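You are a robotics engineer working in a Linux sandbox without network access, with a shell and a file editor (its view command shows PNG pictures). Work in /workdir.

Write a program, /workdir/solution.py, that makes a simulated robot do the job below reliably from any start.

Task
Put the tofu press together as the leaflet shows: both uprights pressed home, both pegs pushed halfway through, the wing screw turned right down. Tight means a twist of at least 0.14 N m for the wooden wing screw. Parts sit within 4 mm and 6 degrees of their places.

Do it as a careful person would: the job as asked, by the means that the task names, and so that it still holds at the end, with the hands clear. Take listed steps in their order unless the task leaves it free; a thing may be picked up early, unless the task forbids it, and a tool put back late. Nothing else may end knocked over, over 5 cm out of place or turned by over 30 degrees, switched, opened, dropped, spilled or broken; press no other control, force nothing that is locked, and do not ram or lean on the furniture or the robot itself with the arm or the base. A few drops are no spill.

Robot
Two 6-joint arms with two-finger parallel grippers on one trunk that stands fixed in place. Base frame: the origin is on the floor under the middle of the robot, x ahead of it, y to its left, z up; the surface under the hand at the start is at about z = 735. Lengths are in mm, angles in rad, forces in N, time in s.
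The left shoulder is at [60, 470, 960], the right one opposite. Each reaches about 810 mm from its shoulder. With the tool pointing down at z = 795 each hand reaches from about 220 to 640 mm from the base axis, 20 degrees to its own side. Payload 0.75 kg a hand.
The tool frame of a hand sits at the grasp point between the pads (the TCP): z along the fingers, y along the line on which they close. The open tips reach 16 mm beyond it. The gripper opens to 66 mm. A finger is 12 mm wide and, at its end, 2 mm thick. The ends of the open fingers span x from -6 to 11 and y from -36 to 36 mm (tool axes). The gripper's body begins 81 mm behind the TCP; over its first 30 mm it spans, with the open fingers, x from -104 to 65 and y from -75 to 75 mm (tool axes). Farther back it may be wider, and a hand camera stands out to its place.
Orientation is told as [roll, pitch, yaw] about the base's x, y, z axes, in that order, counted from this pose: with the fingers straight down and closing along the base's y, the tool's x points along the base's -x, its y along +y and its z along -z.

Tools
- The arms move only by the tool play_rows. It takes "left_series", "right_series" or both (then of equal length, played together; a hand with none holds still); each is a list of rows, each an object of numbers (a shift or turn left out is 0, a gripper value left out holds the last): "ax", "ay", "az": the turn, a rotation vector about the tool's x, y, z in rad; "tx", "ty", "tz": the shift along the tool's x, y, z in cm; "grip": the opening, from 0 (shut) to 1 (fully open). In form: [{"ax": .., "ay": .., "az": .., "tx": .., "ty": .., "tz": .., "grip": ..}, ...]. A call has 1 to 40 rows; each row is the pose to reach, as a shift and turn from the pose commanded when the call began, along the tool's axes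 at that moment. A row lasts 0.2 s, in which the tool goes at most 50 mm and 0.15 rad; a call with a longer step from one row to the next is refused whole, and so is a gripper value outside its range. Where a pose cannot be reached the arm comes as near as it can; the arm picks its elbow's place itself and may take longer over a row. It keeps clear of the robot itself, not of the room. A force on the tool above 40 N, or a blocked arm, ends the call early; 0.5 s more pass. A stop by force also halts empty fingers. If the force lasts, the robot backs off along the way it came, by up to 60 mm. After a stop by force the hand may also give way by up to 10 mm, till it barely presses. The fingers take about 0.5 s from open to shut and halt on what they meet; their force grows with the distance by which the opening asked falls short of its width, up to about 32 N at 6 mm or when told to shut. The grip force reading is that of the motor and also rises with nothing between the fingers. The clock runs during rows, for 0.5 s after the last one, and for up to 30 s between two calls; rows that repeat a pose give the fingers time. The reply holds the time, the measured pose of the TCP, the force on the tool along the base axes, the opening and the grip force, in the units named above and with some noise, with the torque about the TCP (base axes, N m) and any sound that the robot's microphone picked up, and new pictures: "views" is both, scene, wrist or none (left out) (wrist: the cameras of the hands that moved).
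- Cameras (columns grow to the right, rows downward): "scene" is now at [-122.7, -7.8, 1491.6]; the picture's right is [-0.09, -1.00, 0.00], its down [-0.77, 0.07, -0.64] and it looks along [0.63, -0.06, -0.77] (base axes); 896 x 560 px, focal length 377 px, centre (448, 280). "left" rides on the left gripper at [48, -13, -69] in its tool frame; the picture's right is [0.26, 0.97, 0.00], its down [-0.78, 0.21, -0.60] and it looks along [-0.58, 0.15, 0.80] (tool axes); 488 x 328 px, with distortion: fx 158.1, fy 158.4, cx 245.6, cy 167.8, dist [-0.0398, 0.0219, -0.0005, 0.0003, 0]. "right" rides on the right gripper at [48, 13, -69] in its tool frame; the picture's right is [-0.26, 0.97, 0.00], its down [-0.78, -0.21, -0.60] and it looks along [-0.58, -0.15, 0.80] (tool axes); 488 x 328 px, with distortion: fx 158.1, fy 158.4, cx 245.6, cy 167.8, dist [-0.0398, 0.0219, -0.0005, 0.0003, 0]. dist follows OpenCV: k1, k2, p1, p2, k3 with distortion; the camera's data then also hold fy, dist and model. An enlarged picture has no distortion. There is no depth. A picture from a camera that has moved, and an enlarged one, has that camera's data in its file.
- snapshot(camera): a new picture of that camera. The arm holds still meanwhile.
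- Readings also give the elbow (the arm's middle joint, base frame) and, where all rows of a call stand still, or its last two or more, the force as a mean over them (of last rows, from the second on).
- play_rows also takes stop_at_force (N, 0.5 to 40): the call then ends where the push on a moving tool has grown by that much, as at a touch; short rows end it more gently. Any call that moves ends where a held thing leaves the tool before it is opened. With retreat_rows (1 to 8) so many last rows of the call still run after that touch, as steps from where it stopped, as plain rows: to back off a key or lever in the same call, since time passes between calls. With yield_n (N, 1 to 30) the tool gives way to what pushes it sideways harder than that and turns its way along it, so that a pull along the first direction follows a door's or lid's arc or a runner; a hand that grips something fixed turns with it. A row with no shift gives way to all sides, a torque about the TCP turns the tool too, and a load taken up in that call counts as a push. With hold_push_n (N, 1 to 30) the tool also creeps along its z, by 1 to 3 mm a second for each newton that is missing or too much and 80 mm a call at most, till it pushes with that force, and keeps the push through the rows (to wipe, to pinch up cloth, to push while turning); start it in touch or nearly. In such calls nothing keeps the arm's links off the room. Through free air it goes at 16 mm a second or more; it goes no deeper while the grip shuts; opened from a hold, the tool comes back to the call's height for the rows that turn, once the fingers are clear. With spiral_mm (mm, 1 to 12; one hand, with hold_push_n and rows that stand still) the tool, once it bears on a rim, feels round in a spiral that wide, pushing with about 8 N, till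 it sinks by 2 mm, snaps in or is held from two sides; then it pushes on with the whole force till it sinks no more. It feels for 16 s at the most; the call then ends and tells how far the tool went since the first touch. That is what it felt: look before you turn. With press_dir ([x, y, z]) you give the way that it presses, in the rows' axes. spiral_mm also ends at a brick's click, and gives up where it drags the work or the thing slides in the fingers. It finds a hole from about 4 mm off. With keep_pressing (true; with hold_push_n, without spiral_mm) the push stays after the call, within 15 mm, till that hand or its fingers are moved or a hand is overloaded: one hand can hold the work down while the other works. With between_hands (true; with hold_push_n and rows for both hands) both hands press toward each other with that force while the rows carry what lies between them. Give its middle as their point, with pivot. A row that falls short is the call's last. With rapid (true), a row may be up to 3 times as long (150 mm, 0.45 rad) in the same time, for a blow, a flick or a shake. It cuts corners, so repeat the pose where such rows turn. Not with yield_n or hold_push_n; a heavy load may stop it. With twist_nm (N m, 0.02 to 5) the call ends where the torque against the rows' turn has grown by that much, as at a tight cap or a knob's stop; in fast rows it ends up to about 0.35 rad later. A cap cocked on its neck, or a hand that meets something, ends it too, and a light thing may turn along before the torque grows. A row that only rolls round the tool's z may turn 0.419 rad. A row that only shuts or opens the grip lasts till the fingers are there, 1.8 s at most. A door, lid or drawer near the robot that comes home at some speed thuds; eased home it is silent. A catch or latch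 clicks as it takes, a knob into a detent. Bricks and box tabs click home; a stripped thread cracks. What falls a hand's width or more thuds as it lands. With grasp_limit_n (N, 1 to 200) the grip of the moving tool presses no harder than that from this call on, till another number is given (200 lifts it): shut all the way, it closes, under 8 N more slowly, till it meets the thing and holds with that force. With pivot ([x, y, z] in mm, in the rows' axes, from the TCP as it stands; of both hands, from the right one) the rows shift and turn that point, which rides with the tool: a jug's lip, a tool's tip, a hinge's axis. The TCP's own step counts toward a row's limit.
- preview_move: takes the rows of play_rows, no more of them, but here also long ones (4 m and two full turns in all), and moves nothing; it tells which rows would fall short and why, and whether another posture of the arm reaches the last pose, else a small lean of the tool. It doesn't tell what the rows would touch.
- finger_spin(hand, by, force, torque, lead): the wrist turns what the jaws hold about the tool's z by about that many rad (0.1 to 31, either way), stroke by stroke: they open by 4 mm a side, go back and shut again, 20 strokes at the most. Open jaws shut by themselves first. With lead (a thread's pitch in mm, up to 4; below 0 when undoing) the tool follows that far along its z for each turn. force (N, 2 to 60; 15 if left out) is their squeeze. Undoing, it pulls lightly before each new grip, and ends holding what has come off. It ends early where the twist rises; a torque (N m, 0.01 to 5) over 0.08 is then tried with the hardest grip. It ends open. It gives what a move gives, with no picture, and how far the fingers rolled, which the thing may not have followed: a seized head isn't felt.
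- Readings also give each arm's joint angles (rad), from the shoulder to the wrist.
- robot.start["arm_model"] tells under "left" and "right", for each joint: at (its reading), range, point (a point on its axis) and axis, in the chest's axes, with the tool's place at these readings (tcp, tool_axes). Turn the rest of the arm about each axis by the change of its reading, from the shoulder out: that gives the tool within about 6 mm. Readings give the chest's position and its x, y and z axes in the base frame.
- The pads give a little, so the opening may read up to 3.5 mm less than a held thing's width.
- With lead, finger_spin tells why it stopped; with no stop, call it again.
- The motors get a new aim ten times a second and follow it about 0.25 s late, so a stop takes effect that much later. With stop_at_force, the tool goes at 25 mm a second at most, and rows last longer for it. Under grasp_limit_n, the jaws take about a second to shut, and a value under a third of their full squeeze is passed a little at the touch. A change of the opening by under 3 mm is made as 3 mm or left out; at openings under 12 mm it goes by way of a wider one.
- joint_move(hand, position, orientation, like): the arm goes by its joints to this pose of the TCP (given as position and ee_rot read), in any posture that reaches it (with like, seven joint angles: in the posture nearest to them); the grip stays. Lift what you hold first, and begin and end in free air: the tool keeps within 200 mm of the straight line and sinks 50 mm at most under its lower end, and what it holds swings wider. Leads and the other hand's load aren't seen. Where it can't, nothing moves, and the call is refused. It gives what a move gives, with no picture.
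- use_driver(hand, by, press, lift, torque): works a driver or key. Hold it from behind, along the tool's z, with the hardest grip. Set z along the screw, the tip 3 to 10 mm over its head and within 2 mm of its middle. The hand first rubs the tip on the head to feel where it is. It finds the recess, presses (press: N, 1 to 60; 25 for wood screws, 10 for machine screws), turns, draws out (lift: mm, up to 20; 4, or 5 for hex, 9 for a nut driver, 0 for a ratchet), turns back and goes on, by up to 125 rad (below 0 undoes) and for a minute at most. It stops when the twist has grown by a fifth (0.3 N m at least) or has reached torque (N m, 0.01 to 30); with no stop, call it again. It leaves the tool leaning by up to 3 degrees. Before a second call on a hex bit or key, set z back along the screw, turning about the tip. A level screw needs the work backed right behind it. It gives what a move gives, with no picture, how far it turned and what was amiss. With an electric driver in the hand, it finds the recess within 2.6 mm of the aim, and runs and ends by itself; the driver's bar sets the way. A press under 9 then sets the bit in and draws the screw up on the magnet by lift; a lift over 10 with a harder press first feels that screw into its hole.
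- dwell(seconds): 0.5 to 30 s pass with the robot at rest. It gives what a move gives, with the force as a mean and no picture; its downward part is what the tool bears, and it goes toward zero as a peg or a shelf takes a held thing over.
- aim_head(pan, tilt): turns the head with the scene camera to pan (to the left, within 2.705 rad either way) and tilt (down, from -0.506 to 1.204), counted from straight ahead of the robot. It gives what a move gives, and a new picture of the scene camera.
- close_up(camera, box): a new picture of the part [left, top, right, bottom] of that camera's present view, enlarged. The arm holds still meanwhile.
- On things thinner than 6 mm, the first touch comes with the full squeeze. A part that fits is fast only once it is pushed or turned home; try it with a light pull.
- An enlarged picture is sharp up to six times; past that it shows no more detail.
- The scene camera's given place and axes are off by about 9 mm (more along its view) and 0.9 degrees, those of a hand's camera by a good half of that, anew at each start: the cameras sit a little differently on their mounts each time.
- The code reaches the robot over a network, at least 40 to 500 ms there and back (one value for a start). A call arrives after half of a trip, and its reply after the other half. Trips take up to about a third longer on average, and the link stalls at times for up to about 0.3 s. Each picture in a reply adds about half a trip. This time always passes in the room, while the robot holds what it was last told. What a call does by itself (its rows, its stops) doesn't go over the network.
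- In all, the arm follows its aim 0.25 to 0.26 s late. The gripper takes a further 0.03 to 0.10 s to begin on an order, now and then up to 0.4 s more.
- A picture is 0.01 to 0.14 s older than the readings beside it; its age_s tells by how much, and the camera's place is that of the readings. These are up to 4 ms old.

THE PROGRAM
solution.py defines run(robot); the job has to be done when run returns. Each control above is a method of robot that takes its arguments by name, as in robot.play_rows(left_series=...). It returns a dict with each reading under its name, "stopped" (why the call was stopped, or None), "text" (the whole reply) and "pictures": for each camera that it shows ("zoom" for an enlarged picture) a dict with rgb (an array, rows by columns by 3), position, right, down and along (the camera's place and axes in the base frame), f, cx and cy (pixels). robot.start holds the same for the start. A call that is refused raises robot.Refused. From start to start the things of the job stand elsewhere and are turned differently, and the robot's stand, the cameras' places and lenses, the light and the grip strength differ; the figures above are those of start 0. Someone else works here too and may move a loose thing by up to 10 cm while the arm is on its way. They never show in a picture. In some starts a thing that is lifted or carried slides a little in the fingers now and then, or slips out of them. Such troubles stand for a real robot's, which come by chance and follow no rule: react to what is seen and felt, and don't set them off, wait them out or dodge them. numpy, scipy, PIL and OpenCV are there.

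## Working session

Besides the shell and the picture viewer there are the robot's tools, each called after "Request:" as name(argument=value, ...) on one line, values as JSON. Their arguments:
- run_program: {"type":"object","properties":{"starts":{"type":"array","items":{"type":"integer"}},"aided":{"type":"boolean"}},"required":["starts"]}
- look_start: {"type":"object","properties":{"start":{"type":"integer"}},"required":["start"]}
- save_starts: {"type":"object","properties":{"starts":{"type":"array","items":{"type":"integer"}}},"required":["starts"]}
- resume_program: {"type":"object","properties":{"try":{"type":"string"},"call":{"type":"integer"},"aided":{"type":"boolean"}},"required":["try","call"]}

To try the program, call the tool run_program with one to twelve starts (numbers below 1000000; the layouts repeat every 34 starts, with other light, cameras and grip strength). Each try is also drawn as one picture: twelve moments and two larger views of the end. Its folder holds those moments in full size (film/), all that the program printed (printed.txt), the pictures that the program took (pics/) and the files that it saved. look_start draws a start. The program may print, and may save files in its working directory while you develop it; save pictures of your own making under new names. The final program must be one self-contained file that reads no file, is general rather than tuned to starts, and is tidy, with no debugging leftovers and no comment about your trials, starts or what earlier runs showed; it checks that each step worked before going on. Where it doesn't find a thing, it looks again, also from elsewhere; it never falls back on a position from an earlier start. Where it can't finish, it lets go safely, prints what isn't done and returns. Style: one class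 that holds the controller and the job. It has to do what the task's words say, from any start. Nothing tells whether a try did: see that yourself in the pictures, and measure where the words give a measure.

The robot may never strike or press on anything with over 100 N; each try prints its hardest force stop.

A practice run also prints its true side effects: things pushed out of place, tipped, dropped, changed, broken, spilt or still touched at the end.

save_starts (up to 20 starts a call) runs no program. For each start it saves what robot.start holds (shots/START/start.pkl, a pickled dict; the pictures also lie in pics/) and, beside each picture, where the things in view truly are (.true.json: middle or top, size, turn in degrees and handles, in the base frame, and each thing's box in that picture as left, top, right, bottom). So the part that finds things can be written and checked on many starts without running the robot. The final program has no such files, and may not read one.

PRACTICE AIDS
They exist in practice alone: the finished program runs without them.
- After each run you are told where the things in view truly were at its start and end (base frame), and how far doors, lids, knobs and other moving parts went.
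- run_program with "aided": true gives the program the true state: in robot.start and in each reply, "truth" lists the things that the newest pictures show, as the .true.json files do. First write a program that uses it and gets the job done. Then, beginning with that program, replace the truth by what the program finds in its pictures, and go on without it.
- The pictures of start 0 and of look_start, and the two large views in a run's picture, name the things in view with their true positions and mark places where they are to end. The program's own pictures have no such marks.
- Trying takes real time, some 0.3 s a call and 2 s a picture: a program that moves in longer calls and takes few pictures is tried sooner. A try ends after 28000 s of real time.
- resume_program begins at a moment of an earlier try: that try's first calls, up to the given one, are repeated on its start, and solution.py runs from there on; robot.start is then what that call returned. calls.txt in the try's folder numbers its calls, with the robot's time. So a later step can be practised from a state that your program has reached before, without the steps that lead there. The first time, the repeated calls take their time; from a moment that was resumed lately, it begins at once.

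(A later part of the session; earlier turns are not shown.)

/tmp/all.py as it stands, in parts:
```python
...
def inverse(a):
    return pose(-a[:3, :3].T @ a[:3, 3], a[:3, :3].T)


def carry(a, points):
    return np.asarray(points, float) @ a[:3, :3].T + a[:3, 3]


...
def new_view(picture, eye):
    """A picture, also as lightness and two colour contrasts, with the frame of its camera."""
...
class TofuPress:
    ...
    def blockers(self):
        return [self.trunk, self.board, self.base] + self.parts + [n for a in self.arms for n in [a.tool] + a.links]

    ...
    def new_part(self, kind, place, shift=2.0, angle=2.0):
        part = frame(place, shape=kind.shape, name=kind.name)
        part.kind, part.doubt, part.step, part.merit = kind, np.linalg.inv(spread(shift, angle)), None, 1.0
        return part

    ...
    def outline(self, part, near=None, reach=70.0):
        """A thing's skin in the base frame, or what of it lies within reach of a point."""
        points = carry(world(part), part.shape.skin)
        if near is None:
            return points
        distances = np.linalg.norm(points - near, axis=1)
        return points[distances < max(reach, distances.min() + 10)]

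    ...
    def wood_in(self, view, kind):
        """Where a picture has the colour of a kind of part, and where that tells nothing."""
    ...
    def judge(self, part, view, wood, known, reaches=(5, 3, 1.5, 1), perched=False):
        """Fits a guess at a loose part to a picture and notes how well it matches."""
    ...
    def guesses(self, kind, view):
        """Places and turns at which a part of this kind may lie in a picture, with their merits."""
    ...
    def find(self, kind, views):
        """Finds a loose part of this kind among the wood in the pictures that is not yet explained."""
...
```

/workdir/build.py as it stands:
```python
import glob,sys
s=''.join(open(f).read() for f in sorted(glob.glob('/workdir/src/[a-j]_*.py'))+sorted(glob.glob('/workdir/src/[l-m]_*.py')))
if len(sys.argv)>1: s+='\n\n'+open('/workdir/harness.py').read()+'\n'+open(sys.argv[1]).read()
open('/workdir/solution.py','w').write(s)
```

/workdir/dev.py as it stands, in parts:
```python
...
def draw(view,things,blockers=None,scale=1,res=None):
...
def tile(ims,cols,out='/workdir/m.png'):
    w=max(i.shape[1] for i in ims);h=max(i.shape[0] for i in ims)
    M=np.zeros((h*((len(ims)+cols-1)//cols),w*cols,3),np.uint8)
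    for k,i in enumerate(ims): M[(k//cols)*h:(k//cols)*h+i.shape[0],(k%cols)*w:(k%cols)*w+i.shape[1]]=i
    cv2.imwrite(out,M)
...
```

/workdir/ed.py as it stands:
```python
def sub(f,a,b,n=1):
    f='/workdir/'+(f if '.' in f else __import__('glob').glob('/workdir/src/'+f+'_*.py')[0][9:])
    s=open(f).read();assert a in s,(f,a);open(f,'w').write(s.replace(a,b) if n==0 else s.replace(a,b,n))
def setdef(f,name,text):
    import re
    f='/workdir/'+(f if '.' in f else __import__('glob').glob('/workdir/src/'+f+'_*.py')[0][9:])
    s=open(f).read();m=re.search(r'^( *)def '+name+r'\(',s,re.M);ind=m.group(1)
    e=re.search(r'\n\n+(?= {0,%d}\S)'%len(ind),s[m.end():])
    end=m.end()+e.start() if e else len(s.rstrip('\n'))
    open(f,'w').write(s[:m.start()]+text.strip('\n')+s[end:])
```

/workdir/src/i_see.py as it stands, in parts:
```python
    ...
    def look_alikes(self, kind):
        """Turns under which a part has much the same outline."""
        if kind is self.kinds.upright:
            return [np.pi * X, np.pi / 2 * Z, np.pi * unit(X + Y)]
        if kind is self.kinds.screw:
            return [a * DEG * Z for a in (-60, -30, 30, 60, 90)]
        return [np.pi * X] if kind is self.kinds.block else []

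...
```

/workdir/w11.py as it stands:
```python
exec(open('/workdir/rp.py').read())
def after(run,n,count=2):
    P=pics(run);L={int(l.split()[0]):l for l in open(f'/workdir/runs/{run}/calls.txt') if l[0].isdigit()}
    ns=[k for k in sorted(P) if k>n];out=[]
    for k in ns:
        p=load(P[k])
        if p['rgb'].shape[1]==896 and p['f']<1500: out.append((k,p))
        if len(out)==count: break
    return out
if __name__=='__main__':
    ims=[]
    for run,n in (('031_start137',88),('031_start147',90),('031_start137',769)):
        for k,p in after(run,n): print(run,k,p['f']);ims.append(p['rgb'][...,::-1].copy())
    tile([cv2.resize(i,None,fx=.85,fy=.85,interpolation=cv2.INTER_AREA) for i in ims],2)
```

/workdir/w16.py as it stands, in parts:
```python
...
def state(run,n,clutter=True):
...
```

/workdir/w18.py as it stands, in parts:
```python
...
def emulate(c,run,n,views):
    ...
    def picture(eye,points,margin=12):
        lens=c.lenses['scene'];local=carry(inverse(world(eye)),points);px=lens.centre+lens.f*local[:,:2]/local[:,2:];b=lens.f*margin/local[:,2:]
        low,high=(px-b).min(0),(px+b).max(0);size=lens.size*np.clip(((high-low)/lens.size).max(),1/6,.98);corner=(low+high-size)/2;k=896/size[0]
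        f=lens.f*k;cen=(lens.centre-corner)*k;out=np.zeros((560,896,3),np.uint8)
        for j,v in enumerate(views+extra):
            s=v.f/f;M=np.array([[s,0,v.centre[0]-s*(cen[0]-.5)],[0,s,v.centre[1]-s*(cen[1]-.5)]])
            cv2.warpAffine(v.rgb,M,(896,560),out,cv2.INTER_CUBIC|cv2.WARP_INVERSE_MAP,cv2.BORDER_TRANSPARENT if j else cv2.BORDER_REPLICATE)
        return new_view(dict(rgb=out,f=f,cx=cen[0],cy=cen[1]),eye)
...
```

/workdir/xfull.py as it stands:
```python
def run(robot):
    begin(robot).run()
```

```bash
cd /workdir; cat w20.py; cat src/f_plan.py; cat src/c_parts.py
```

```text
exec(open('/workdir/w18.py').read().split("\nif __name__")[0])
for run in ('031_start137','031_start147','031_start138','031_start141','030_start109','030_start106','030_start132','030_start135','029_start112','029_start114')[int(sys.argv[1])::2]:
    c=state(run,34,False);old=c.parts[6:];c.parts=c.parts[:6];vs=[new_view(p,c.head) for k,p in after(run,2)];emulate(c,run,4,vs);c.find_parts(vs)
    print(run,*[f"| {p.name[-5:]} {p.merit:.2f} {min(length(q.local[:3,3]-p.local[:3,3]) for q in old if q.kind is p.kind):.0f}" for p in c.parts[6:]],flush=True)


# ---------------------------------------------------------------- room to move, and ways to hold

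def clearance(points, radii, solids, cap=30.0):
    """How far balls at points (any leading axes) stay from the solids, up to cap."""
    flat = np.asarray(points, np.float32).reshape(-1, 3)
    radii = np.broadcast_to(radii, np.shape(points)[:-1]).reshape(-1)
    out = np.full(len(flat), cap, np.float32)
    if not len(flat):
        return out.reshape(np.shape(points)[:-1])
    x, y, z = np.ascontiguousarray(flat.T)
    room = radii + np.float32(cap)
    bounds = np.einsum("nij,nj->ni", np.abs(solids.axes), solids.half)
    low, high = flat.min(0) - room.max(), flat.max(0) + room.max()
    for k in np.nonzero(((solids.centre + bounds > low) & (solids.centre - bounds < high)).all(1))[0]:
        centre, bound = solids.centre[k].astype(np.float32), bounds[k].astype(np.float32)
        near = np.nonzero(np.abs(z - centre[2]) - room < bound[2])[0]
        near = near[np.abs(y[near] - centre[1]) - room[near] < bound[1]]
        near = near[np.abs(x[near] - centre[0]) - room[near] < bound[0]]
        local = (flat[near] - centre) @ solids.axes[k]
        over = np.abs(local) - solids.half[k]
        if solids.round[k]:
            over[:, 0], over[:, 1] = np.hypot(local[:, 0], local[:, 1]) - solids.half[k, 0], -1e3
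        distance = np.linalg.norm(np.maximum(over, 0), axis=1) + np.minimum(over.max(1), 0)
        out[near] = np.minimum(out[near], distance - radii[near])
    return out.reshape(np.shape(points)[:-1])


def carry_all(poses, points):
    return points @ np.swapaxes(poses[..., :3, :3], -1, -2) + poses[..., None, :3, 3]


def hand_room(tools, openings, solids, cap=8.0):
    """The least clearance of the hand at each of these tool poses, with its opening there."""
    shut = hand_shape(0).balls
    spacing = np.outer(np.sign(shut[:, 1]) * (shut[:, 2] > -80), Y) / 2
    balls = shut[:, :3] + np.asarray(openings, float)[..., None, None] * spacing
    return clearance(carry_all(tools, balls), shut[:, 3], solids, cap).min(-1)


def backed(tools, distance):
    """Tool poses drawn back along their own fingers."""
    return tools @ pose(-distance * Z)


def manner(angle=0.0, short=0.0, play=np.inf, slack=0.0, cost=0.0):
    """A way to take a grasp: with the hand leaning along the line on which it closes, so many mm short,
    opened by no more than play beyond the width, and with some slack in its clearance."""
    lean = pose(PAD - short * Z, turn(angle * X)) @ pose(-PAD)
    return Record(angle=abs(angle), lean=lean, play=play, slack=slack, cost=cost)


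MANNERS = [manner(), manner(12 * DEG, 4, cost=4), manner(-12 * DEG, 4, cost=4),
           manner(play=8, cost=4), manner(short=4.5, play=8, slack=1.2, cost=6)]


def opening_for(kind, way):
    """How far the fingers open to take each of a kind's grasps in this manner."""
    return np.minimum(np.minimum(kind.openings, kind.widths + way.play) + 30 * way.angle, FULL_OPENING)


def round_pinches(levels, width, cost):
    return [((0, 0, z), turn(a * Z) @ X, width, cost(z)) for z in levels for a in np.arange(12) * np.pi / 12]


def new_kind(name, shape, pinches, rests, twins=2, pale=False):
    """A kind of part. A pinch is the middle between the pads, the line on which they close, the
    width and a cost; a rest is a turn in which it may lie; twins counts its like turns about z."""
    tools, widths, plays, costs = [], [], [], []
    for point, axis, width, cost, *play in pinches:
        start = Z if abs(axis[2]) < 0.5 else X
        for y in (np.array(axis), -np.array(axis)):
            for z in turn(np.arange(36)[:, None] * np.pi / 18 * y) @ start:
                axes = np.c_[np.cross(y, z), y, z]
                tools.append(pose(point - axes @ PAD, axes))
                widths.append(width)
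                plays.append(min(play[0] if play else 16.0, FULL_OPENING - width))
                costs.append(cost)
    tools, widths, plays, costs = (np.array(v, float) for v in (tools, widths, plays, costs))
    solids = solids_of([frame(pose(), shape=shape)])
    way_in = np.stack([backed(tools, d) for d in (0, 12, 25)], 1)
    keep = ((hand_room(way_in, (widths + plays)[:, None], solids).min(1) > 0.4)
            & (hand_room(tools, widths + 1.5, solids) > -0.2))
    return Record(name=name, shape=shape, pale=pale,
                  rests=[turn(np.array(r, float) * DEG) if np.ndim(r) == 1 else r for r in rests],
                  grasps=tools[keep], widths=widths[keep], openings=(widths + plays)[keep], costs=costs[keep],
                  twins=np.array([pose(axes=turn(2 * np.pi * k / twins * Z)) for k in range(twins)]))


def tilted(rolls, tilts):
    """Rests of a part that is first rolled about its z and then tipped over, in degrees."""
    return [turn(t * DEG * Y) @ turn(r * DEG * Z) for r in rolls for t in tilts]


def peg_kind():
    """Grasps in which the hand's camera sees the peg's free end endways on cost more."""
    pinches = round_pinches([-34, -30, -9, 9, 30, 34], 8, lambda z: 0.6 * (abs(z) > 32))
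    peg = new_kind("peg", peg_shape(), pinches, tilted([0], [90]), 24)
    pads, eyes = carry_all(peg.grasps, np.array([PAD, HAND_CAMERA])).transpose(1, 0, 2)
    sights = unit(eyes + 40 * np.sign(pads[:, 2:]) * Z)
    peg.costs += 10 * np.maximum(0.55 - np.linalg.norm(sights[:, :2], axis=1), 0)
    return peg


def kinds_of_part():
    long_pinches = [((0, y, z), X, 10, abs(y) / 60 + (z < 20)) for y in (-48, -25, 0, 25, 48) for z in (21, -21)]
    long_pinches += [((0, 76 * k, z), X, 10, 1.8) for k in (-1, 1) for z in (20, -14)]
    long_pinches += [((x, 77.7 * k, 27), Y, 14.6, 5.0, 4.0) for k in (-1, 1) for x in (-4, 4)]
    short_pinches = [((0, y, z), X, 10, abs(y) / 50 + (z > 0)) for y in (-32, -16, 0, 16, 32) for z in (-18, 18)]
    short_pinches += [((0, y, -23), X, 10, 0.7 + abs(y) / 50) for y in (-58, -28, -14, 0, 14, 28, 58)]
    short_pinches += [((x, 62.8 * k, 22), Y, 14.3, 6.0, 4.0) for k in (-1, 1) for x in (-4, 4)]
    plate_pinches = round_pinches([9, 13], 21.6, lambda z: (z - 9) / 5)
    plate_pinches += [((x, y, -14), Z, 9.7, 3) for x, y in ((32, 0), (-32, 0), (0, 47), (0, -47))]
    upright_pinches = [((0, 0, z), axis, width, abs(z + 5) / 50) for z in (-38, -22, -6, 10)
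                       for axis, width in ((X, 32), (Y, 26))]
    upright_pinches += [((0, 0, z), axis, width, z / 60) for z in (38, 60) for axis, width in ((X, 24), (Y, 18))]
    beam_pinches = [((0, y, 2 * (axis is X)), axis, width, abs(y) / 30) for y in (-75, -50, -25, 0, 25, 50, 75)
                    for axis, width in ((X, 44), (Z, 24))]
    screw_pinches = [((0, y, 27), X, 15, abs(y) / 20) for y in (-15, 0, 15)] + [((0, 0, 27), Y, 54, 1.5)]
    screw_pinches += round_pinches([4.3], 28, lambda z: 1.0) + round_pinches([-12], 18.2, lambda z: 0.5)
    side_rests = tilted([0], [0, 50, 73, 90, 107, 130, 180])
    return Record(
        long=new_kind("long side", side_shape(85, 66, NOTCH_Y, 3, (-45, -15, 15, 45), (9, -13)),
                      long_pinches, side_rests, pale=True),
        short=new_kind("short side", side_shape(70, 60, GROOVE_X, -1, (-30, -10, 10, 30), (-6, 16)),
                       short_pinches, side_rests, pale=True),
        plate=new_kind("plate", plate_shape(), plate_pinches,
                       [(0, 0, 0)] + tilted([0], [138]) + tilted([90], [149]), pale=True),
        block=new_kind("block", block_shape(), round_pinches([-14, 0, 15], 44, lambda z: abs(z) / 40),
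                       tilted([0], [0, 90, 180]), 24),
        upright=new_kind("upright", upright_shape(), upright_pinches,
                         tilted([90], [0, 78, 90, 102]) + tilted([0], [78, 90, 102])),
        beam=new_kind("beam", beam_shape(), beam_pinches, [(0, 0, 0), (0, 90, 0)]),
        peg=peg_kind(),
        screw=new_kind("wing screw", screw_shape(), screw_pinches,
                       tilted([0], [88, 103]) + tilted([-25, 25], [115]) + tilted([-60, 60, 90], [125])
                       + tilted([0], [180]), 24))


# ---------------------------------------------------------------- the kit
# Kit axes: the origin is the middle of the base's top, x away from the robot, y along the base.

SURFACE, BOARD_TOP, TABLE_TOP = 735.0, -24.0, -36.0
GROOVE_X, NOTCH_Y, POST_Y = 50.3, 65.0, 108.0
STRIPS = np.arange(-594, 600, 12)
SIDE_AXES = np.array([Y, Z, X]).T


def board_shape():
    """The board with its racks, sockets and rails."""
    s = new_shape()
    add_box(s, (-220, -450, TABLE_TOP), (120, 450, BOARD_TOP), 0.5, ends=(0, 0.25), solid=False)
    add_solid(s, (-220, -450, TABLE_TOP), (120, 450, BOARD_TOP))
    for y in (375, 270):
        add_box(s, (-191.8, y - 19.8, BOARD_TOP), (-148.2, y + 19.8, -12), 0, ends=(0, 0.3), weight=0.5)
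        add_slot(s, (-170, y, -12), (12.8, 9.8))
    for x in (-180, -130):
        add_box(s, (x - 4, -270, BOARD_TOP), (x + 4, -185, -9), 0, ends=(0, 1), weight=0.5)
    for x in (-85, -30, 30, 85):
        for near in (x - 13.5, x + 5.5):
            add_solid(s, (near, 275, BOARD_TOP), (near + 8, 325, -6))
    add_rod(s, 20, BOARD_TOP, 0, ends=(0, 1), centre=(-145, -375), weight=0.3)
    add_circle(s, (-145, -375, 0), Z, 9.8, hole=True, weight=0.5)
    return finished(s)


def table_shape(fronts):
    """The table with the leaflet, and with room for what else lies beside the board or, in each
    strip, from so far behind it."""
    s = new_shape()
    add_solid(s, (-600, -900, TABLE_TOP - 40), (600, 900, TABLE_TOP))
    add_solid(s, (165, -240, TABLE_TOP), (330, 240, 240))
    add_solid(s, (-600, 560, TABLE_TOP), (500, 900, 10))
    for ys, xs in zip(STRIPS.reshape(-1, 5), fronts.reshape(-1, 5)):
        add_solid(s, (max(xs.min() + 10, 140), ys[0] - 6, TABLE_TOP), (500, ys[-1] + 6, 10))
    return finished(s)


def base_shape():
    s = new_shape()
    add_box(s, (-85, -135, BOARD_TOP), (85, 135, 0), 3, ends=(0.2, 1))
    for k in (-1, 1):
        add_slot(s, (GROOVE_X * k, 0, 0), (5.3, 85.6), weight=0.5)
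        add_slot(s, (0, POST_Y * k, 0), (12.3, 9.3), weight=2)
    return finished(s)


def side_shape(half, height, notch, floor, holes, rows):
    """A mould side: thickness along x, length along y, its notches open toward +z."""
    s = new_shape()
    low, high = -height / 2, height / 2
    cuts = [notch + 5.4, notch - 5.4, -notch + 5.4, -notch - 5.4]
    outline = [(-half, low), (half, low), (half, high)]
    for a, b in (cuts[:2], cuts[2:]):
        outline += [(a, high), (a, floor), (b, floor), (b, high)]
    add_prism(s, outline + [(-half, high)], -5, 5, 0.0, SIDE_AXES)
    add_solid(s, (-5, -half, low), (5, half, floor))
    for a, b in ((cuts[0], half), (cuts[2], cuts[1]), (-half, cuts[3])):
        add_solid(s, (-5, a, low), (5, b, high))
    for y in holes:
        for z in rows:
            for k in (-1, 1):
                add_circle(s, (5 * k, y, z), k * X, 2, hole=True, weight=0.4)
    return finished(s)


def plate_shape():
    s = new_shape()
    add_box(s, (-43, -58, -19), (43, 58, -9.3), 0.9, ends=(0.5, 1))
    add_rod(s, 10.8, -9.3, 19, 1.0, ends=(0, 0.5), weight=0.6)
    return finished(s)


def block_shape():
    s = new_shape()
    add_rod(s, 22, -28, 28, 2.5, ends=(0, 1))
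    add_circle(s, (0, 0, -28), -Z, 22, 1.5)
    add_circle(s, (0, 0, 28), Z, 11.1, hole=True)
    add_circle(s, (0, 0, -28), -Z, 12.7, hole=True)
    return finished(s)


def upright_shape():
    s = new_shape()
    add_box(s, (-16, -13, -53), (16, 13, 23), 2.0)
    add_box(s, (-12, -9, -71), (12, 9, -53), 1.75, ends=(1, 0))
    add_box(s, (-12, -9, 23), (12, 9, 71), 2.0, ends=(0, 1))
    for k in (-1, 1):
        add_circle(s, (12 * k, 0, 52), k * X, 4.5, hole=True, weight=1.5)
    return finished(s)


def beam_shape():
    s = new_shape()
    add_box(s, (-22, -130, -12), (22, 130, 12), 2.25)
    for k in (-1, 1):
        add_circle(s, (0, 0, 12 * k), k * Z, 9.5, hole=True)
        for y in (-POST_Y, POST_Y):
            add_slot(s, (0, y, 12 * k), (12.6, 9.7), k)
    return finished(s)


def peg_shape():
    s = new_shape()
    add_rod(s, 4, -35, 35, ends=(0, 0))
    add_rod(s, 2.8, -40, 40, ends=(0, 0), weight=0)
    for k in (-1, 1):
        add_circle(s, (0, 0, 40 * k), k * Z, 2.8, weight=2)
    return finished(s)


def screw_shape():
    s = new_shape()
    add_box(s, (-7.5, -27, 16.75), (7.5, 27, 35.5), 3.75)
    add_rod(s, 8, 9.25, 16.75, ends=(0, 0), weight=0.5)
    add_rod(s, 14, -0.75, 9.25, 1.0)
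    add_rod(s, 9.1, -21, -0.75, ends=(0, 0), weight=0.3)
    add_rod(s, 7, -30, -21, ends=(0, 0))
    add_rod(s, 5, -35.5, -30, ends=(0, 0), weight=0)
    add_circle(s, (0, 0, -35.5), -Z, 5)
    return finished(s)


# ---------------------------------------------------------------- the robot's own shapes

FULL_OPENING, RELEASE = 66.0, 7.0
PAD = np.array([3.5, 0.0, 8.0])
HAND_CAMERA = np.array([48.0, 0.0, -69.0])


def finger_section(z, opening):
    """A finger's extent at z in tool axes: lowest and highest x, inner and outer y."""
    back = 16 - z
    return (-1.3 - 0.346 * back, 8.3 + 0.21 * back, opening / 2 + 0.06 + 0.092 * back,
            opening / 2 + min(2.7 + 0.406 * back, 28))


@lru_cache(maxsize=None)
def hand_shape(opening):
    """The gripper in tool axes. Its edges are the fingers' outline as the hand's camera sees it;
    its balls (middle and radius) enclose it, with more room the farther they are from the tips."""
    s, balls = new_shape(), []
    for k in (-1, 1):
        levels = (16, 11, 5, -2, -10, -22, -36, -56)
        for top, bottom in zip(levels, levels[1:]):
            low, high, _, outer = finger_section(0.3 * top + 0.7 * bottom, opening)
            inner = finger_section(top, opening)[2]
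            add_solid(s, (low, min(k * inner, k * outer), bottom), (high, max(k * inner, k * outer), top))
        middle = k * (opening / 2 + 18)
        add_solid(s, (-26, middle - 10, -77), (24, middle + 10, -56))
        for i, j, first, second in ((0, 2, -X, -k * Y), (1, 3, X, k * Y)):
            ends = [finger_section(z, opening) for z in (16, -22)]
            add_edge(s, *[(e[i], k * e[j], z) for e, z in zip(ends, (16, -22))], first, second, step=2)
        low, high, inner, _ = finger_section(16, opening)
        add_edge(s, (low, k * inner, 16), (high, k * inner, 16), -k * Y, Z, step=1.2)
        for z in (14.4, 12, 9, 5.5, 1.5, -3.5, -10, -17, -25, -35, -47, -64):
            low, high, inner, outer = finger_section(max(z, -56), opening)
            radius = (outer - inner) / 2
            balls += [(x, k * (inner + outer) / 2, z, radius * (1.1 if z > 0 else 1.25))
                      for x in np.linspace(low + 0.8 * radius, high - 0.8 * radius, 3 if z > -30 else 2)]
    add_solid(s, (-23, -76, -103), (23, 76, -77))
    add_solid(s, (-42, -26, -200), (24, 26, -103))
    add_solid(s, (-118, -24, -145), (-42, 24, -98))
    add_solid(s, (20, -32, -104), (65, 32, -79))
    balls += [(x, y, -90, 21) for x in (-11, 11) for y in np.linspace(-64, 64, 6)]
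    balls += [(-8, 0, z, 42) for z in (-130, -165, -200)] + [(x, 0, -121, 36) for x in (-60, -96)]
    balls += [(50, y, -91, 24) for y in (-16, 16)]
    s.balls = np.array(balls)
    return finished(s)


def link_shape(radius, span):
    s = new_shape()
    add_solid(s, (-radius, -radius, -radius), (radius, radius, span + 0.5 * radius), round_=True)
    return finished(s)


def trunk_shape(shoulders):
    s = new_shape()
    add_solid(s, (-400, -700, 780), (148, 700, 915))
    for x, y, z in shoulders:
        add_solid(s, (x - 100, y - 100, 780), (x + 100, y + 100, z - 25), round_=True)
    return finished(s)
```

```bash
cd /workdir; cat harness.py; cat src/g_find.py
```

```text
import pickle,os,time,sys,traceback
np.set_printoptions(precision=1,suppress=True,linewidth=200)
_d=open('/workdir/dev.py').read();exec(_d[_d.index('def draw'):])
U=np.array([1,1,1,57.3,57.3,57.3])
class Counted:
    def __init__(s,r,n=0): s.r=r;s.n=n;s.start=r.start;s.Refused=r.Refused;s.t=0
    def __getattr__(s,k):
        f=getattr(s.r,k)
        def g(**a):
            o=f(**a);s.n+=1;s.t=o.get('time_s',s.t);s.last=o
            if o.get('stopped'): print('   STOPPED',s.n,k,o['stopped'])
            return o
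        return g
sz=lambda g:f'{length(g[:3]):.1f}/{length(g[3:])/DEG:.1f}'
class Dev(TofuPress):
    def look(s,arms,parts,points,**k):
        nodes=[a.tool for a in arms]+[p for p in parts if not any(a.held is p for a in arms)]+[a.held for a in arms if a.held];b0=s.base.local.copy();before=[n.local.copy() for n in nodes]
        r=super().look(arms,parts,points,**k)
        th=[s.base,s.board]+[p for p in s.parts if p.step or any(p is n for n in nodes)]
        os.makedirs('looks',exist_ok=True)
        tile([draw(v,th,s.blockers(),560/v.size[1]) for v in r.views],len(r.views),f'looks/{s.robot.n:04d}.jpg')
        print(f'  look {s.robot.n} all {r.share(*th):.2f} base {r.share(s.base):.2f} {sz(gap(b0,s.base.local))}',*[f"| {n.name or 'tool'} {sz(gap(b,n.local))}"+(f' {r.share(n):.2f}' if n.name else '') for n,b in zip(nodes,before)])
        return r
    def follow(s,arm,postures,*a,**k):
        q0=arm.q.copy();b=arm.bias.copy();r=super().follow(arm,postures,*a,**k)
        s.log.append((s.robot.n,arm.side,q0,np.array(postures)[-1],arm.q.copy(),arm.aim.copy(),b,a,k,arm.force));return r
    def take(s,reply):
        r=super().take(reply)
        for l in reply.get('text','').split('\n'):
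            if l.startswith('heard'): print('   SOUND',getattr(s.robot,'n',0),l)
        return r
    def slide(s,arm,target,pace=8.0,free=True):
        super().slide(arm,target,pace,free)
        if getattr(s,'cur',None) and arm.held and hasattr(arm.held,'home') and not free:
            m=s.misfit(arm.held,s.cur);s.trace.append(f'{m.out:.1f}/{m.aside:.1f}')
    def settle(s,arm,target,tolerance=1.0,points=(PAD,),*a,**k):
        n=s.robot.n;ok=super().settle(arm,target,tolerance,points,*a,**k)
        if not ok or s.robot.n-n>2: print(f'  settle {s.robot.n} x{s.robot.n-n} {ok} tol {tolerance} miss {np.linalg.norm(s.misplaced(arm,target,points),axis=1).max():.1f}')
        return ok
    def feed(s,arm,part,step,*a,**k):
        s.cur=step;m=s.misfit(part,step);s.trace=[f'{m.out:.1f}/{m.aside:.1f}']
        try: return super().feed(arm,part,step,*a,**k)
        finally: s.cur=None;print('  feed',s.robot.n,*s.trace,'F',arm.force)
    def plan_pick(s,part,step):
        t=time.time();o=super().plan_pick(part,step);k=part.kind;g=k.grasps[o.index]
        if not getattr(s,'quiet',0): print(f'  plan {part.name} {o.arm.side} cost {o.cost:.1f} way {o.way.cost} direct {o.direct} w{k.widths[o.index]} pad {carry(g,PAD)} tilt {np.arccos(-(world(part)@g)[2,2])/DEG:.0f} ({time.time()-t:.1f}s)')
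        return o
    def plan_meeting(s,giver,part,step):
        t=time.time();o=super().plan_meeting(giver,part,step)
        if o is None: print('  no meeting');return o
        k=part.kind;g=k.grasps[o.index]
        print(f'  meet cost {o.cost:.1f} w{k.widths[o.index]} pad {carry(g,PAD)} at {o.place[:3,3]} ({time.time()-t:.1f}s)');return o
    def close_on(s,arm,part,*a,**k):
        super().close_on(arm,part,*a,**k);print(f"  grasp {s.robot.n} {arm.side} w{part.width} gap {arm.opening} F{s.robot.last[arm.side+'_grasp_force']} tilt {np.arccos(-arm.tool.local[2,2])/DEG:.0f}")
    def let_go(s,arm,*a):
        p=arm.held
        if p.step and p.parent is arm.tool: s.rep(p.step,'held')
        super().let_go(arm,*a)
    def stroke(s,arm,step,angle):
        r=super().stroke(arm,step,angle)
        print(f'  stroke {s.robot.n} {angle/DEG:.0f} halted {r} out {s.misfit(step.part,step).out:.1f} head {heading(world(step.part))/DEG:.0f} base {heading(s.base.local)/DEG:.1f} Tz {arm.torque[2]:.2f} gap {arm.opening}');return r
    def find(s,kind,views):
        p=super().find(kind,views);print('  find',s.robot.n,kind.name,*((p.local[:3,3],p.local[:3,2],f'{p.merit:.2f}') if p else ['NONE']));return p
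    def forget(s,p): print('  forget',p.name);super().forget(p)
    def best_match(s,views,node,*a):
        r=super().best_match(views,node,*a);print(f'  best_match {s.robot.n} {node.name or "base"} {r:.2f}');return r
    def take_wing(s,step):
        p=super().take_wing(step)
        if p.ahead: print(f'  ahead {p.ahead/DEG:.0f}')
        return p
    def tamp(s,step): s.rep(step,'TAMP');return super().tamp(step)
    def push_through(s,step): s.rep(step,'PUSH');return super().push_through(step)
    def lay_aside(s,*a): print('  LAY ASIDE',s.robot.n);s.quiet=True;super().lay_aside(*a);s.quiet=False
    def recover(s,step,th):
        s.ntr=getattr(s,'ntr',0)+1;s.save('trouble')
        if s.ntr>9 or time.time()-T0>6000: print('CAP');raise SystemExit
        super().recover(step,th);s.show(f'looks/rec{s.robot.n}',s.survey()) if 0 else None
    def review(s,views,step):
        super().review(views,step);s.show(f'looks/{s.robot.n:04d}',views)
    def prepare(s):
        if not s.steps:
            super().prepare();print('  base',s.base.local[:3,3],*[a.error[:6]/DEG for a in s.arms]);s.save('prepared')
    def carry_out(s,step):
        if step.done and not s.steps[-1].done: return
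        print('##',step.name)
        if getattr(s,'troubled',False):
            s.troubled=False
            try: TofuPress.recover(s,step,False)
            except Trouble as t: print(t)
        super().carry_out(step);s.rep(step,'DONE');s.save()
        if step.name==getattr(s,'until',None): raise SystemExit
    def put(s,arm,step): s.save('fetched');super().put(arm,step)
    def wind_down(s,step): s.save('wind');super().wind_down(step)
    def run(s):
        try: super().run()
        except SystemExit: pass
        finally:
            for st in s.steps:
                if st.part: s.rep(st,'END')
            if s.base: print('base',s.base.local[:3,3],f'{heading(s.base.local)/DEG:.1f} t={s.robot.t} calls {s.robot.n} real={time.time()-T0:.0f}')
    def rep(s,step,tag=''):
        m=s.misfit(step.part,step);print(f' {tag} {step.name}: out {m.out:.1f} lag {m.lag:.1f} aside {m.aside:.1f} askew {m.askew/DEG:.1f}')
    def save(s,name=''):
        d={k:v for k,v in vars(s).items() if k!='robot'}
        pickle.dump((s.robot.n,d),open(f'ck_{s.robot.n}.pkl','wb'));print(f'== ck {s.robot.n} {name} t={s.robot.t} real={time.time()-T0:.0f}');sys.stdout.flush()
    def show(s,name,views,things=None):
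        tile([draw(v,things or [s.base,s.board]+s.parts,s.blockers()) for v in views],2,name+'.jpg')
def begin(robot,ck=None):
    global T0;T0=time.time()
    if ck is None:
        c=Dev(Counted(robot));c.log=[];return c
    n,d=pickle.load(open('/workdir/runs/'+ck,'rb'));c=Dev.__new__(Dev);c.failures=[];c.tight=False;vars(c).update(d);c.robot=Counted(robot,n)
    fresh=kinds_of_part();c.until=None
    for k,v in vars(c.kinds).items(): vars(v).update(vars(getattr(fresh,k)))
    for p in c.parts: p.shape=p.kind.shape;p.widest=getattr(p,'widest',66);p.merit=getattr(p,'merit',1)
    c.base.shape=base_shape();c.board.shape=board_shape()
    if not hasattr(c.table,'fronts'): c.table.fronts=np.full(100,130)
    old=c.steps;c.steps=[];c.lay_out_steps()
    for a,b in zip(old,c.steps):
        b.part=a.part;b.begun=getattr(a,'begun',False);b.done=getattr(a,'done',bool(a.part) and a is not old[-1])
        if a.part: a.part.step=b;a.part.home=pose(b.home[:3,3],a.part.home[:3,:3])
    return c


# ---------------------------------------------------------------- finding loose things

def silhouette(view, nodes, grow=0):
    mask = np.zeros(view.rgb.shape[:2], np.uint8)
    for node in nodes:
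        for hull in node.shape.hulls:
            pixels, depth = project(view, carry(world(node), hull))
            if depth.min() > 20:
                outline = cv2.convexHull(np.round(pixels * 8).astype(np.int32))
                cv2.fillConvexPoly(mask, outline, 1, shift=3)
    if grow:
        mask = cv2.dilate(mask, np.ones((2 * grow + 1,) * 2, np.uint8))
    return mask > 0


def sweep(view, shape, turns, places, wood, known):
    """Scores a shape in each turn at each place: edges under its outline, wood inside it and none
    just outside. Where known things are seen, nothing counts either way."""
    eye, middle = world(view.eye)[:3, 3], places.mean(0)
    pixel = length(eye - middle) / view.f
    sign = np.where(known, 0, 2 * wood - 1).astype(np.float32)
    scores = np.zeros((len(turns), len(places)))
    for k, axes in enumerate(turns):
        node = frame(pose(middle, axes), shape=shape)
        e = visible_edges(Record(**{**vars(view), "size": view.size + 4000, "centre": view.centre + 2000}),
                          node, solids_of([node]))
        chosen = np.nonzero(e.weight >= 0.3 * np.median(e.weight))[0]
        chosen = chosen[::1 + len(chosen) // 70]
        pixels = project(view, places[:, None] + e.local[chosen] @ axes.T)[0]
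        normal, rim = e.normal[chosen], e.rim[chosen]
        step = normal[rim] * max(3.0 / pixel, 2.0)
        inside, outside = sample(sign, pixels[:, rim] - step), sample(sign, pixels[:, rim] + step)
        body = shape.skin[::1 + len(shape.skin) // 30] * 0.85
        filling = sample(sign, project(view, places[:, None] + body @ axes.T)[0])
        scores[k] = (edge_score(view, 3, pixels, normal).mean(1) + 0.4 * (inside - outside).mean(1)
                     + 0.6 * filling.mean(1))
    return scores


def overlap(view, node, wood, known):
    """How well a thing's silhouette and the wood around it agree, from 0 to 1."""
    own = silhouette(view, [node])
    around = silhouette(view, [node], max(3, int(0.16 * np.sqrt(own.sum())))) & ~known
    is_wood = wood > 0.5
    agreed = (own & around & is_wood).sum()
    return agreed / max((around & (own | is_wood)).sum(), 0.45 * own.sum(), 1)
```

```bash
cd /workdir; export OMP_NUM_THREADS=1 OPENBLAS_NUM_THREADS=1; cat > /tmp/e1.py <<'E'
from ed import *
sub('i', '''        return [np.pi * X] if kind is self.kinds.block else []''', '''        if kind is self.kinds.beam:
            return [np.pi / 2 * Y]
        return [np.pi * X] if kind is self.kinds.block else []''')
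E
PYTHONPATH=. python3 /tmp/e1.py; python3 build.py xfull.py; cat w18.py; (timeout 560 python3 w20.py 0 > /tmp/o0 2>&1 & timeout 560 python3 w20.py 1 > /tmp/o1 2>&1; wait); cat /tmp/o0 /tmp/o1
```

```text
exec(open('/workdir/w16.py').read().split("\nif __name__")[0])
def emulate(c,run,n,views):
    P=pics(run);extra=[]
    for k in range(n+1,n+14):
        if k in P:
            p=load(P[k])
            if p['rgb'].shape[1]==896 and p['f']>1500: extra.append(new_view(p,c.head))
        elif k>n+6: break
    def picture(eye,points,margin=12):
        lens=c.lenses['scene'];local=carry(inverse(world(eye)),points);px=lens.centre+lens.f*local[:,:2]/local[:,2:];b=lens.f*margin/local[:,2:]
        low,high=(px-b).min(0),(px+b).max(0);size=lens.size*np.clip(((high-low)/lens.size).max(),1/6,.98);corner=(low+high-size)/2;k=896/size[0]
        f=lens.f*k;cen=(lens.centre-corner)*k;out=np.zeros((560,896,3),np.uint8)
        for j,v in enumerate(views+extra):
            s=v.f/f;M=np.array([[s,0,v.centre[0]-s*(cen[0]-.5)],[0,s,v.centre[1]-s*(cen[1]-.5)]])
            cv2.warpAffine(v.rgb,M,(896,560),out,cv2.INTER_CUBIC|cv2.WARP_INVERSE_MAP,cv2.BORDER_TRANSPARENT if j else cv2.BORDER_REPLICATE)
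        return new_view(dict(rgb=out,f=f,cx=cen[0],cy=cen[1]),eye)
    c.picture=picture
def case(run,n,name,drop=True):
    c=state(run,n);vs=[new_view(p,c.head) for k,p in after(run,n)];emulate(c,run,n,vs);kind=getattr(c.kinds,name)
    c.review_base(vs)
    for p in [p for p in c.parts if p.parent is None]:
        st,d=p.local.copy(),p.doubt+c.wandering(p,1.5,2);r=c.match(vs,[p],[p],[st],[d]);p.local=st
        if r.seen(p)>8 and r.share(p)<.5: c.forget(p)
    t0=time.time();p=c.find(kind,vs);o=f'{run[4:]} {n} {name} '
    if p is None: print(o,'NONE');return None
    c.parts.append(p);o+=f'{carry(inverse(c.base.local),p.local[:3,3]).round()} z{p.local[:3,2]} {p.merit:.2f} {time.time()-t0:.0f}s'
    st=next(s for s in c.steps if s.kind is kind and not s.done);pl=c.plan_pick(p,st);print(o,f'plan {pl.arm.side} {pl.cost:.0f} M{pl.way.cost} w{kind.widths[pl.index]}',flush=True)
    return draw(c.picture(c.head,c.outline(p),25),[p],c.blockers(),.42)
if __name__=='__main__':
    ims=[case('031_start'+a.split(':')[0] if len(a.split(':')[0])==3 else a.split(':')[0],int(a.split(':')[1]),a.split(':')[2]) for a in sys.argv[2:]]
    tile([i for i in ims if i is not None],4,sys.argv[1])
031_start137 | beam 0.94 21 | plate 0.94 0 | right 0.88 0 | right 0.83 0 | block 0.84 0 | screw 0.76 0
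031_start138 | beam 0.95 0 | plate 0.87 0 | right 0.88 0 | right 0.85 0 | block 0.86 0 | screw 0.72 2
030_start109 | beam 0.89 0 | plate 0.93 0 | right 0.92 0 | right 0.91 0 | block 0.94 0 | screw 0.76 0
030_start132 | beam 0.93 0 | plate 0.95 0 | right 0.91 0 | right 0.83 0 | block 0.95 0 | screw 0.70 0
029_start112 | beam 0.95 0 | plate 0.92 0 | right 0.92 0 | right 0.90 0 | block 0.88 1 | screw 0.75 0
031_start147 | beam 0.94 0 | plate 0.82 0 | right 0.92 0 | right 0.94 0 | block 0.85 0 | screw 0.74 0
031_start141 | beam 0.69 25 | plate 0.92 0 | right 0.93 0 | right 0.97 0 | block 0.91 0 | screw 0.78 0
030_start106 | beam 0.88 1 | plate 0.92 0 | right 0.90 0 | right 0.89 0 | block 0.93 0 | screw 0.72 0
030_start135 | beam 0.94 0 | plate 0.76 0 | right 0.93 0 | right 0.93 0 | block 0.86 0 | screw 0.68 0
029_start114 | beam 0.93 0 | plate 0.94 0 | right 0.89 0 | right 0.87 7 | block 0.85 0 | screw 0.73 2
```

```bash
cd /workdir; export OMP_NUM_THREADS=1 OPENBLAS_NUM_THREADS=1; cat w16.py | head -30; cat > w21.py <<'E'
exec(open('/workdir/w18.py').read().split("\nif __name__")[0])
run='031_start141'
c=state(run,34,False);old=c.parts[6:];c.parts=c.parts[:6];vs=[new_view(p,c.head) for k,p in after(run,2)];emulate(c,run,4,vs)
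kind=c.kinds.beam;tr=[q for q in old if q.kind is kind][0];print(carry(inverse(c.board.local),tr.local[:3,3]),tr.local[:3,:3])
G=sorted((p for v in vs for p in c.guesses(kind,v)),key=lambda p:-p.merit)
for p in G: print(p.local[:3,3]-tr.local[:3,3],p.local[:3,2],f'{p.merit:.2f}')
p=c.find(kind,vs);print(p.local[:3,3]-tr.local[:3,3],p.local[:3,2],p.merit)
v=c.picture(c.head,c.outline(tr),25);w,k=c.wood_in(v,kind)
t=c.judge(c.new_part(kind,tr.local),v,w,k);print(t.merit,t.local[:3,3]-tr.local[:3,3])
im=v.rgb.copy();im[k]=im[k]//2;im[...,1][(w>.5)&~k]=255
tile([draw(v,[p],c.blockers(),.7),draw(v,[t],c.blockers(),.7),cv2.resize(im,None,fx=.7,fy=.7)],2,'m.png')
E
python3 w21.py
```

```text
exec(open('/workdir/w11.py').read().split("\nif __name__")[0])
import io,contextlib
_pics=pics
def pics(run):
    with contextlib.redirect_stdout(io.StringIO()): return _pics(run)
_K=kinds_of_part()
def state(run,n,clutter=True):
    c=ck(f'{run}/ck_{n}.pkl')
    for k,v in vars(c.kinds).items(): vars(v).update(vars(getattr(_K,k)))
    for a in c.arms:
        if a.held: c.forget(a.held);a.held=None
        a.q=backward(a,c.rest_pose(a))[0];c.pose_arm(a)
    c.failures=[];c.table.fronts=np.full(100,130)
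    if clutter:
        f=min(int(s.split('_')[-1][:-4]) for s in glob.glob(f'/workdir/runs/{run}/ck_*.pkl'));d=state(run,f,False)
        d.note_clutter([new_view(p,d.head) for k,p in after(run,2)]);c.table.fronts=d.table.fronts;c.table.shape=d.table.shape
    return c
def masked(c,v,*a):
    w,k=c.wood_in(v,*a);im=v.rgb[...,::-1].astype(float)*.55;im[...,2]+=w*110*~k;im[k]=im[k]*.6+[60,0,0];return cv2.resize(im.clip(0,255).astype(np.uint8),None,fx=.6,fy=.6,interpolation=cv2.INTER_AREA)
if __name__=='__main__':
    ims=[]
    for run,n in (('031_start137',88),('031_start147',90),('031_start141',734)):
        c=state(run,n)
        if n>700: c.parts=c.parts[2:]
        for k,p in after(run,n if n>34 else 3):
            v=new_view(p,c.head);ims.append(masked(c,v,c.kinds.long))
    tile(ims,2)
[  76.39 -286.83  -11.24] [[ 0.97 -0.25 -0.01]
 [ 0.25  0.97 -0.  ]
 [ 0.01  0.    1.  ]]
[ 1.08 -0.55 -1.19] [0. 0. 1.] 0.41
[-6.88 10.36  9.79] [ 0.95  0.3  -0.01] 0.36
[ 2.07 12.14 -1.02] [-0.    0.01  1.  ] 0.36
[-19.56  10.15  13.44] [-0.98 -0.19 -0.02] 0.32
[-12.49 -11.85  10.42] [-0.98 -0.18 -0.03] 0.25
[  4.21 -19.78  -1.43] [-0.  0.  1.] 0.23
[-319.83  598.09  -13.14] [-0.  0.  1.] 0.18
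[-328.14  591.88    7.02] [-0.98 -0.07  0.19] 0.15
[-319.62  578.73  -13.44] [-0.  0.  1.] 0.15
[-323.68  501.68   -0.15] [-0.99  0.04  0.11] 0.15
[-325.78  576.97    6.29] [-1.   -0.05  0.03] 0.14
[-320.78  539.51  -13.26] [0. 0. 1.] 0.11
[-15.35  13.02  14.57] [ 0.73  0.16 -0.66] 0.6879791386397414
0.9335525991323181 [ 0.17 -0.06 -0.16]
```

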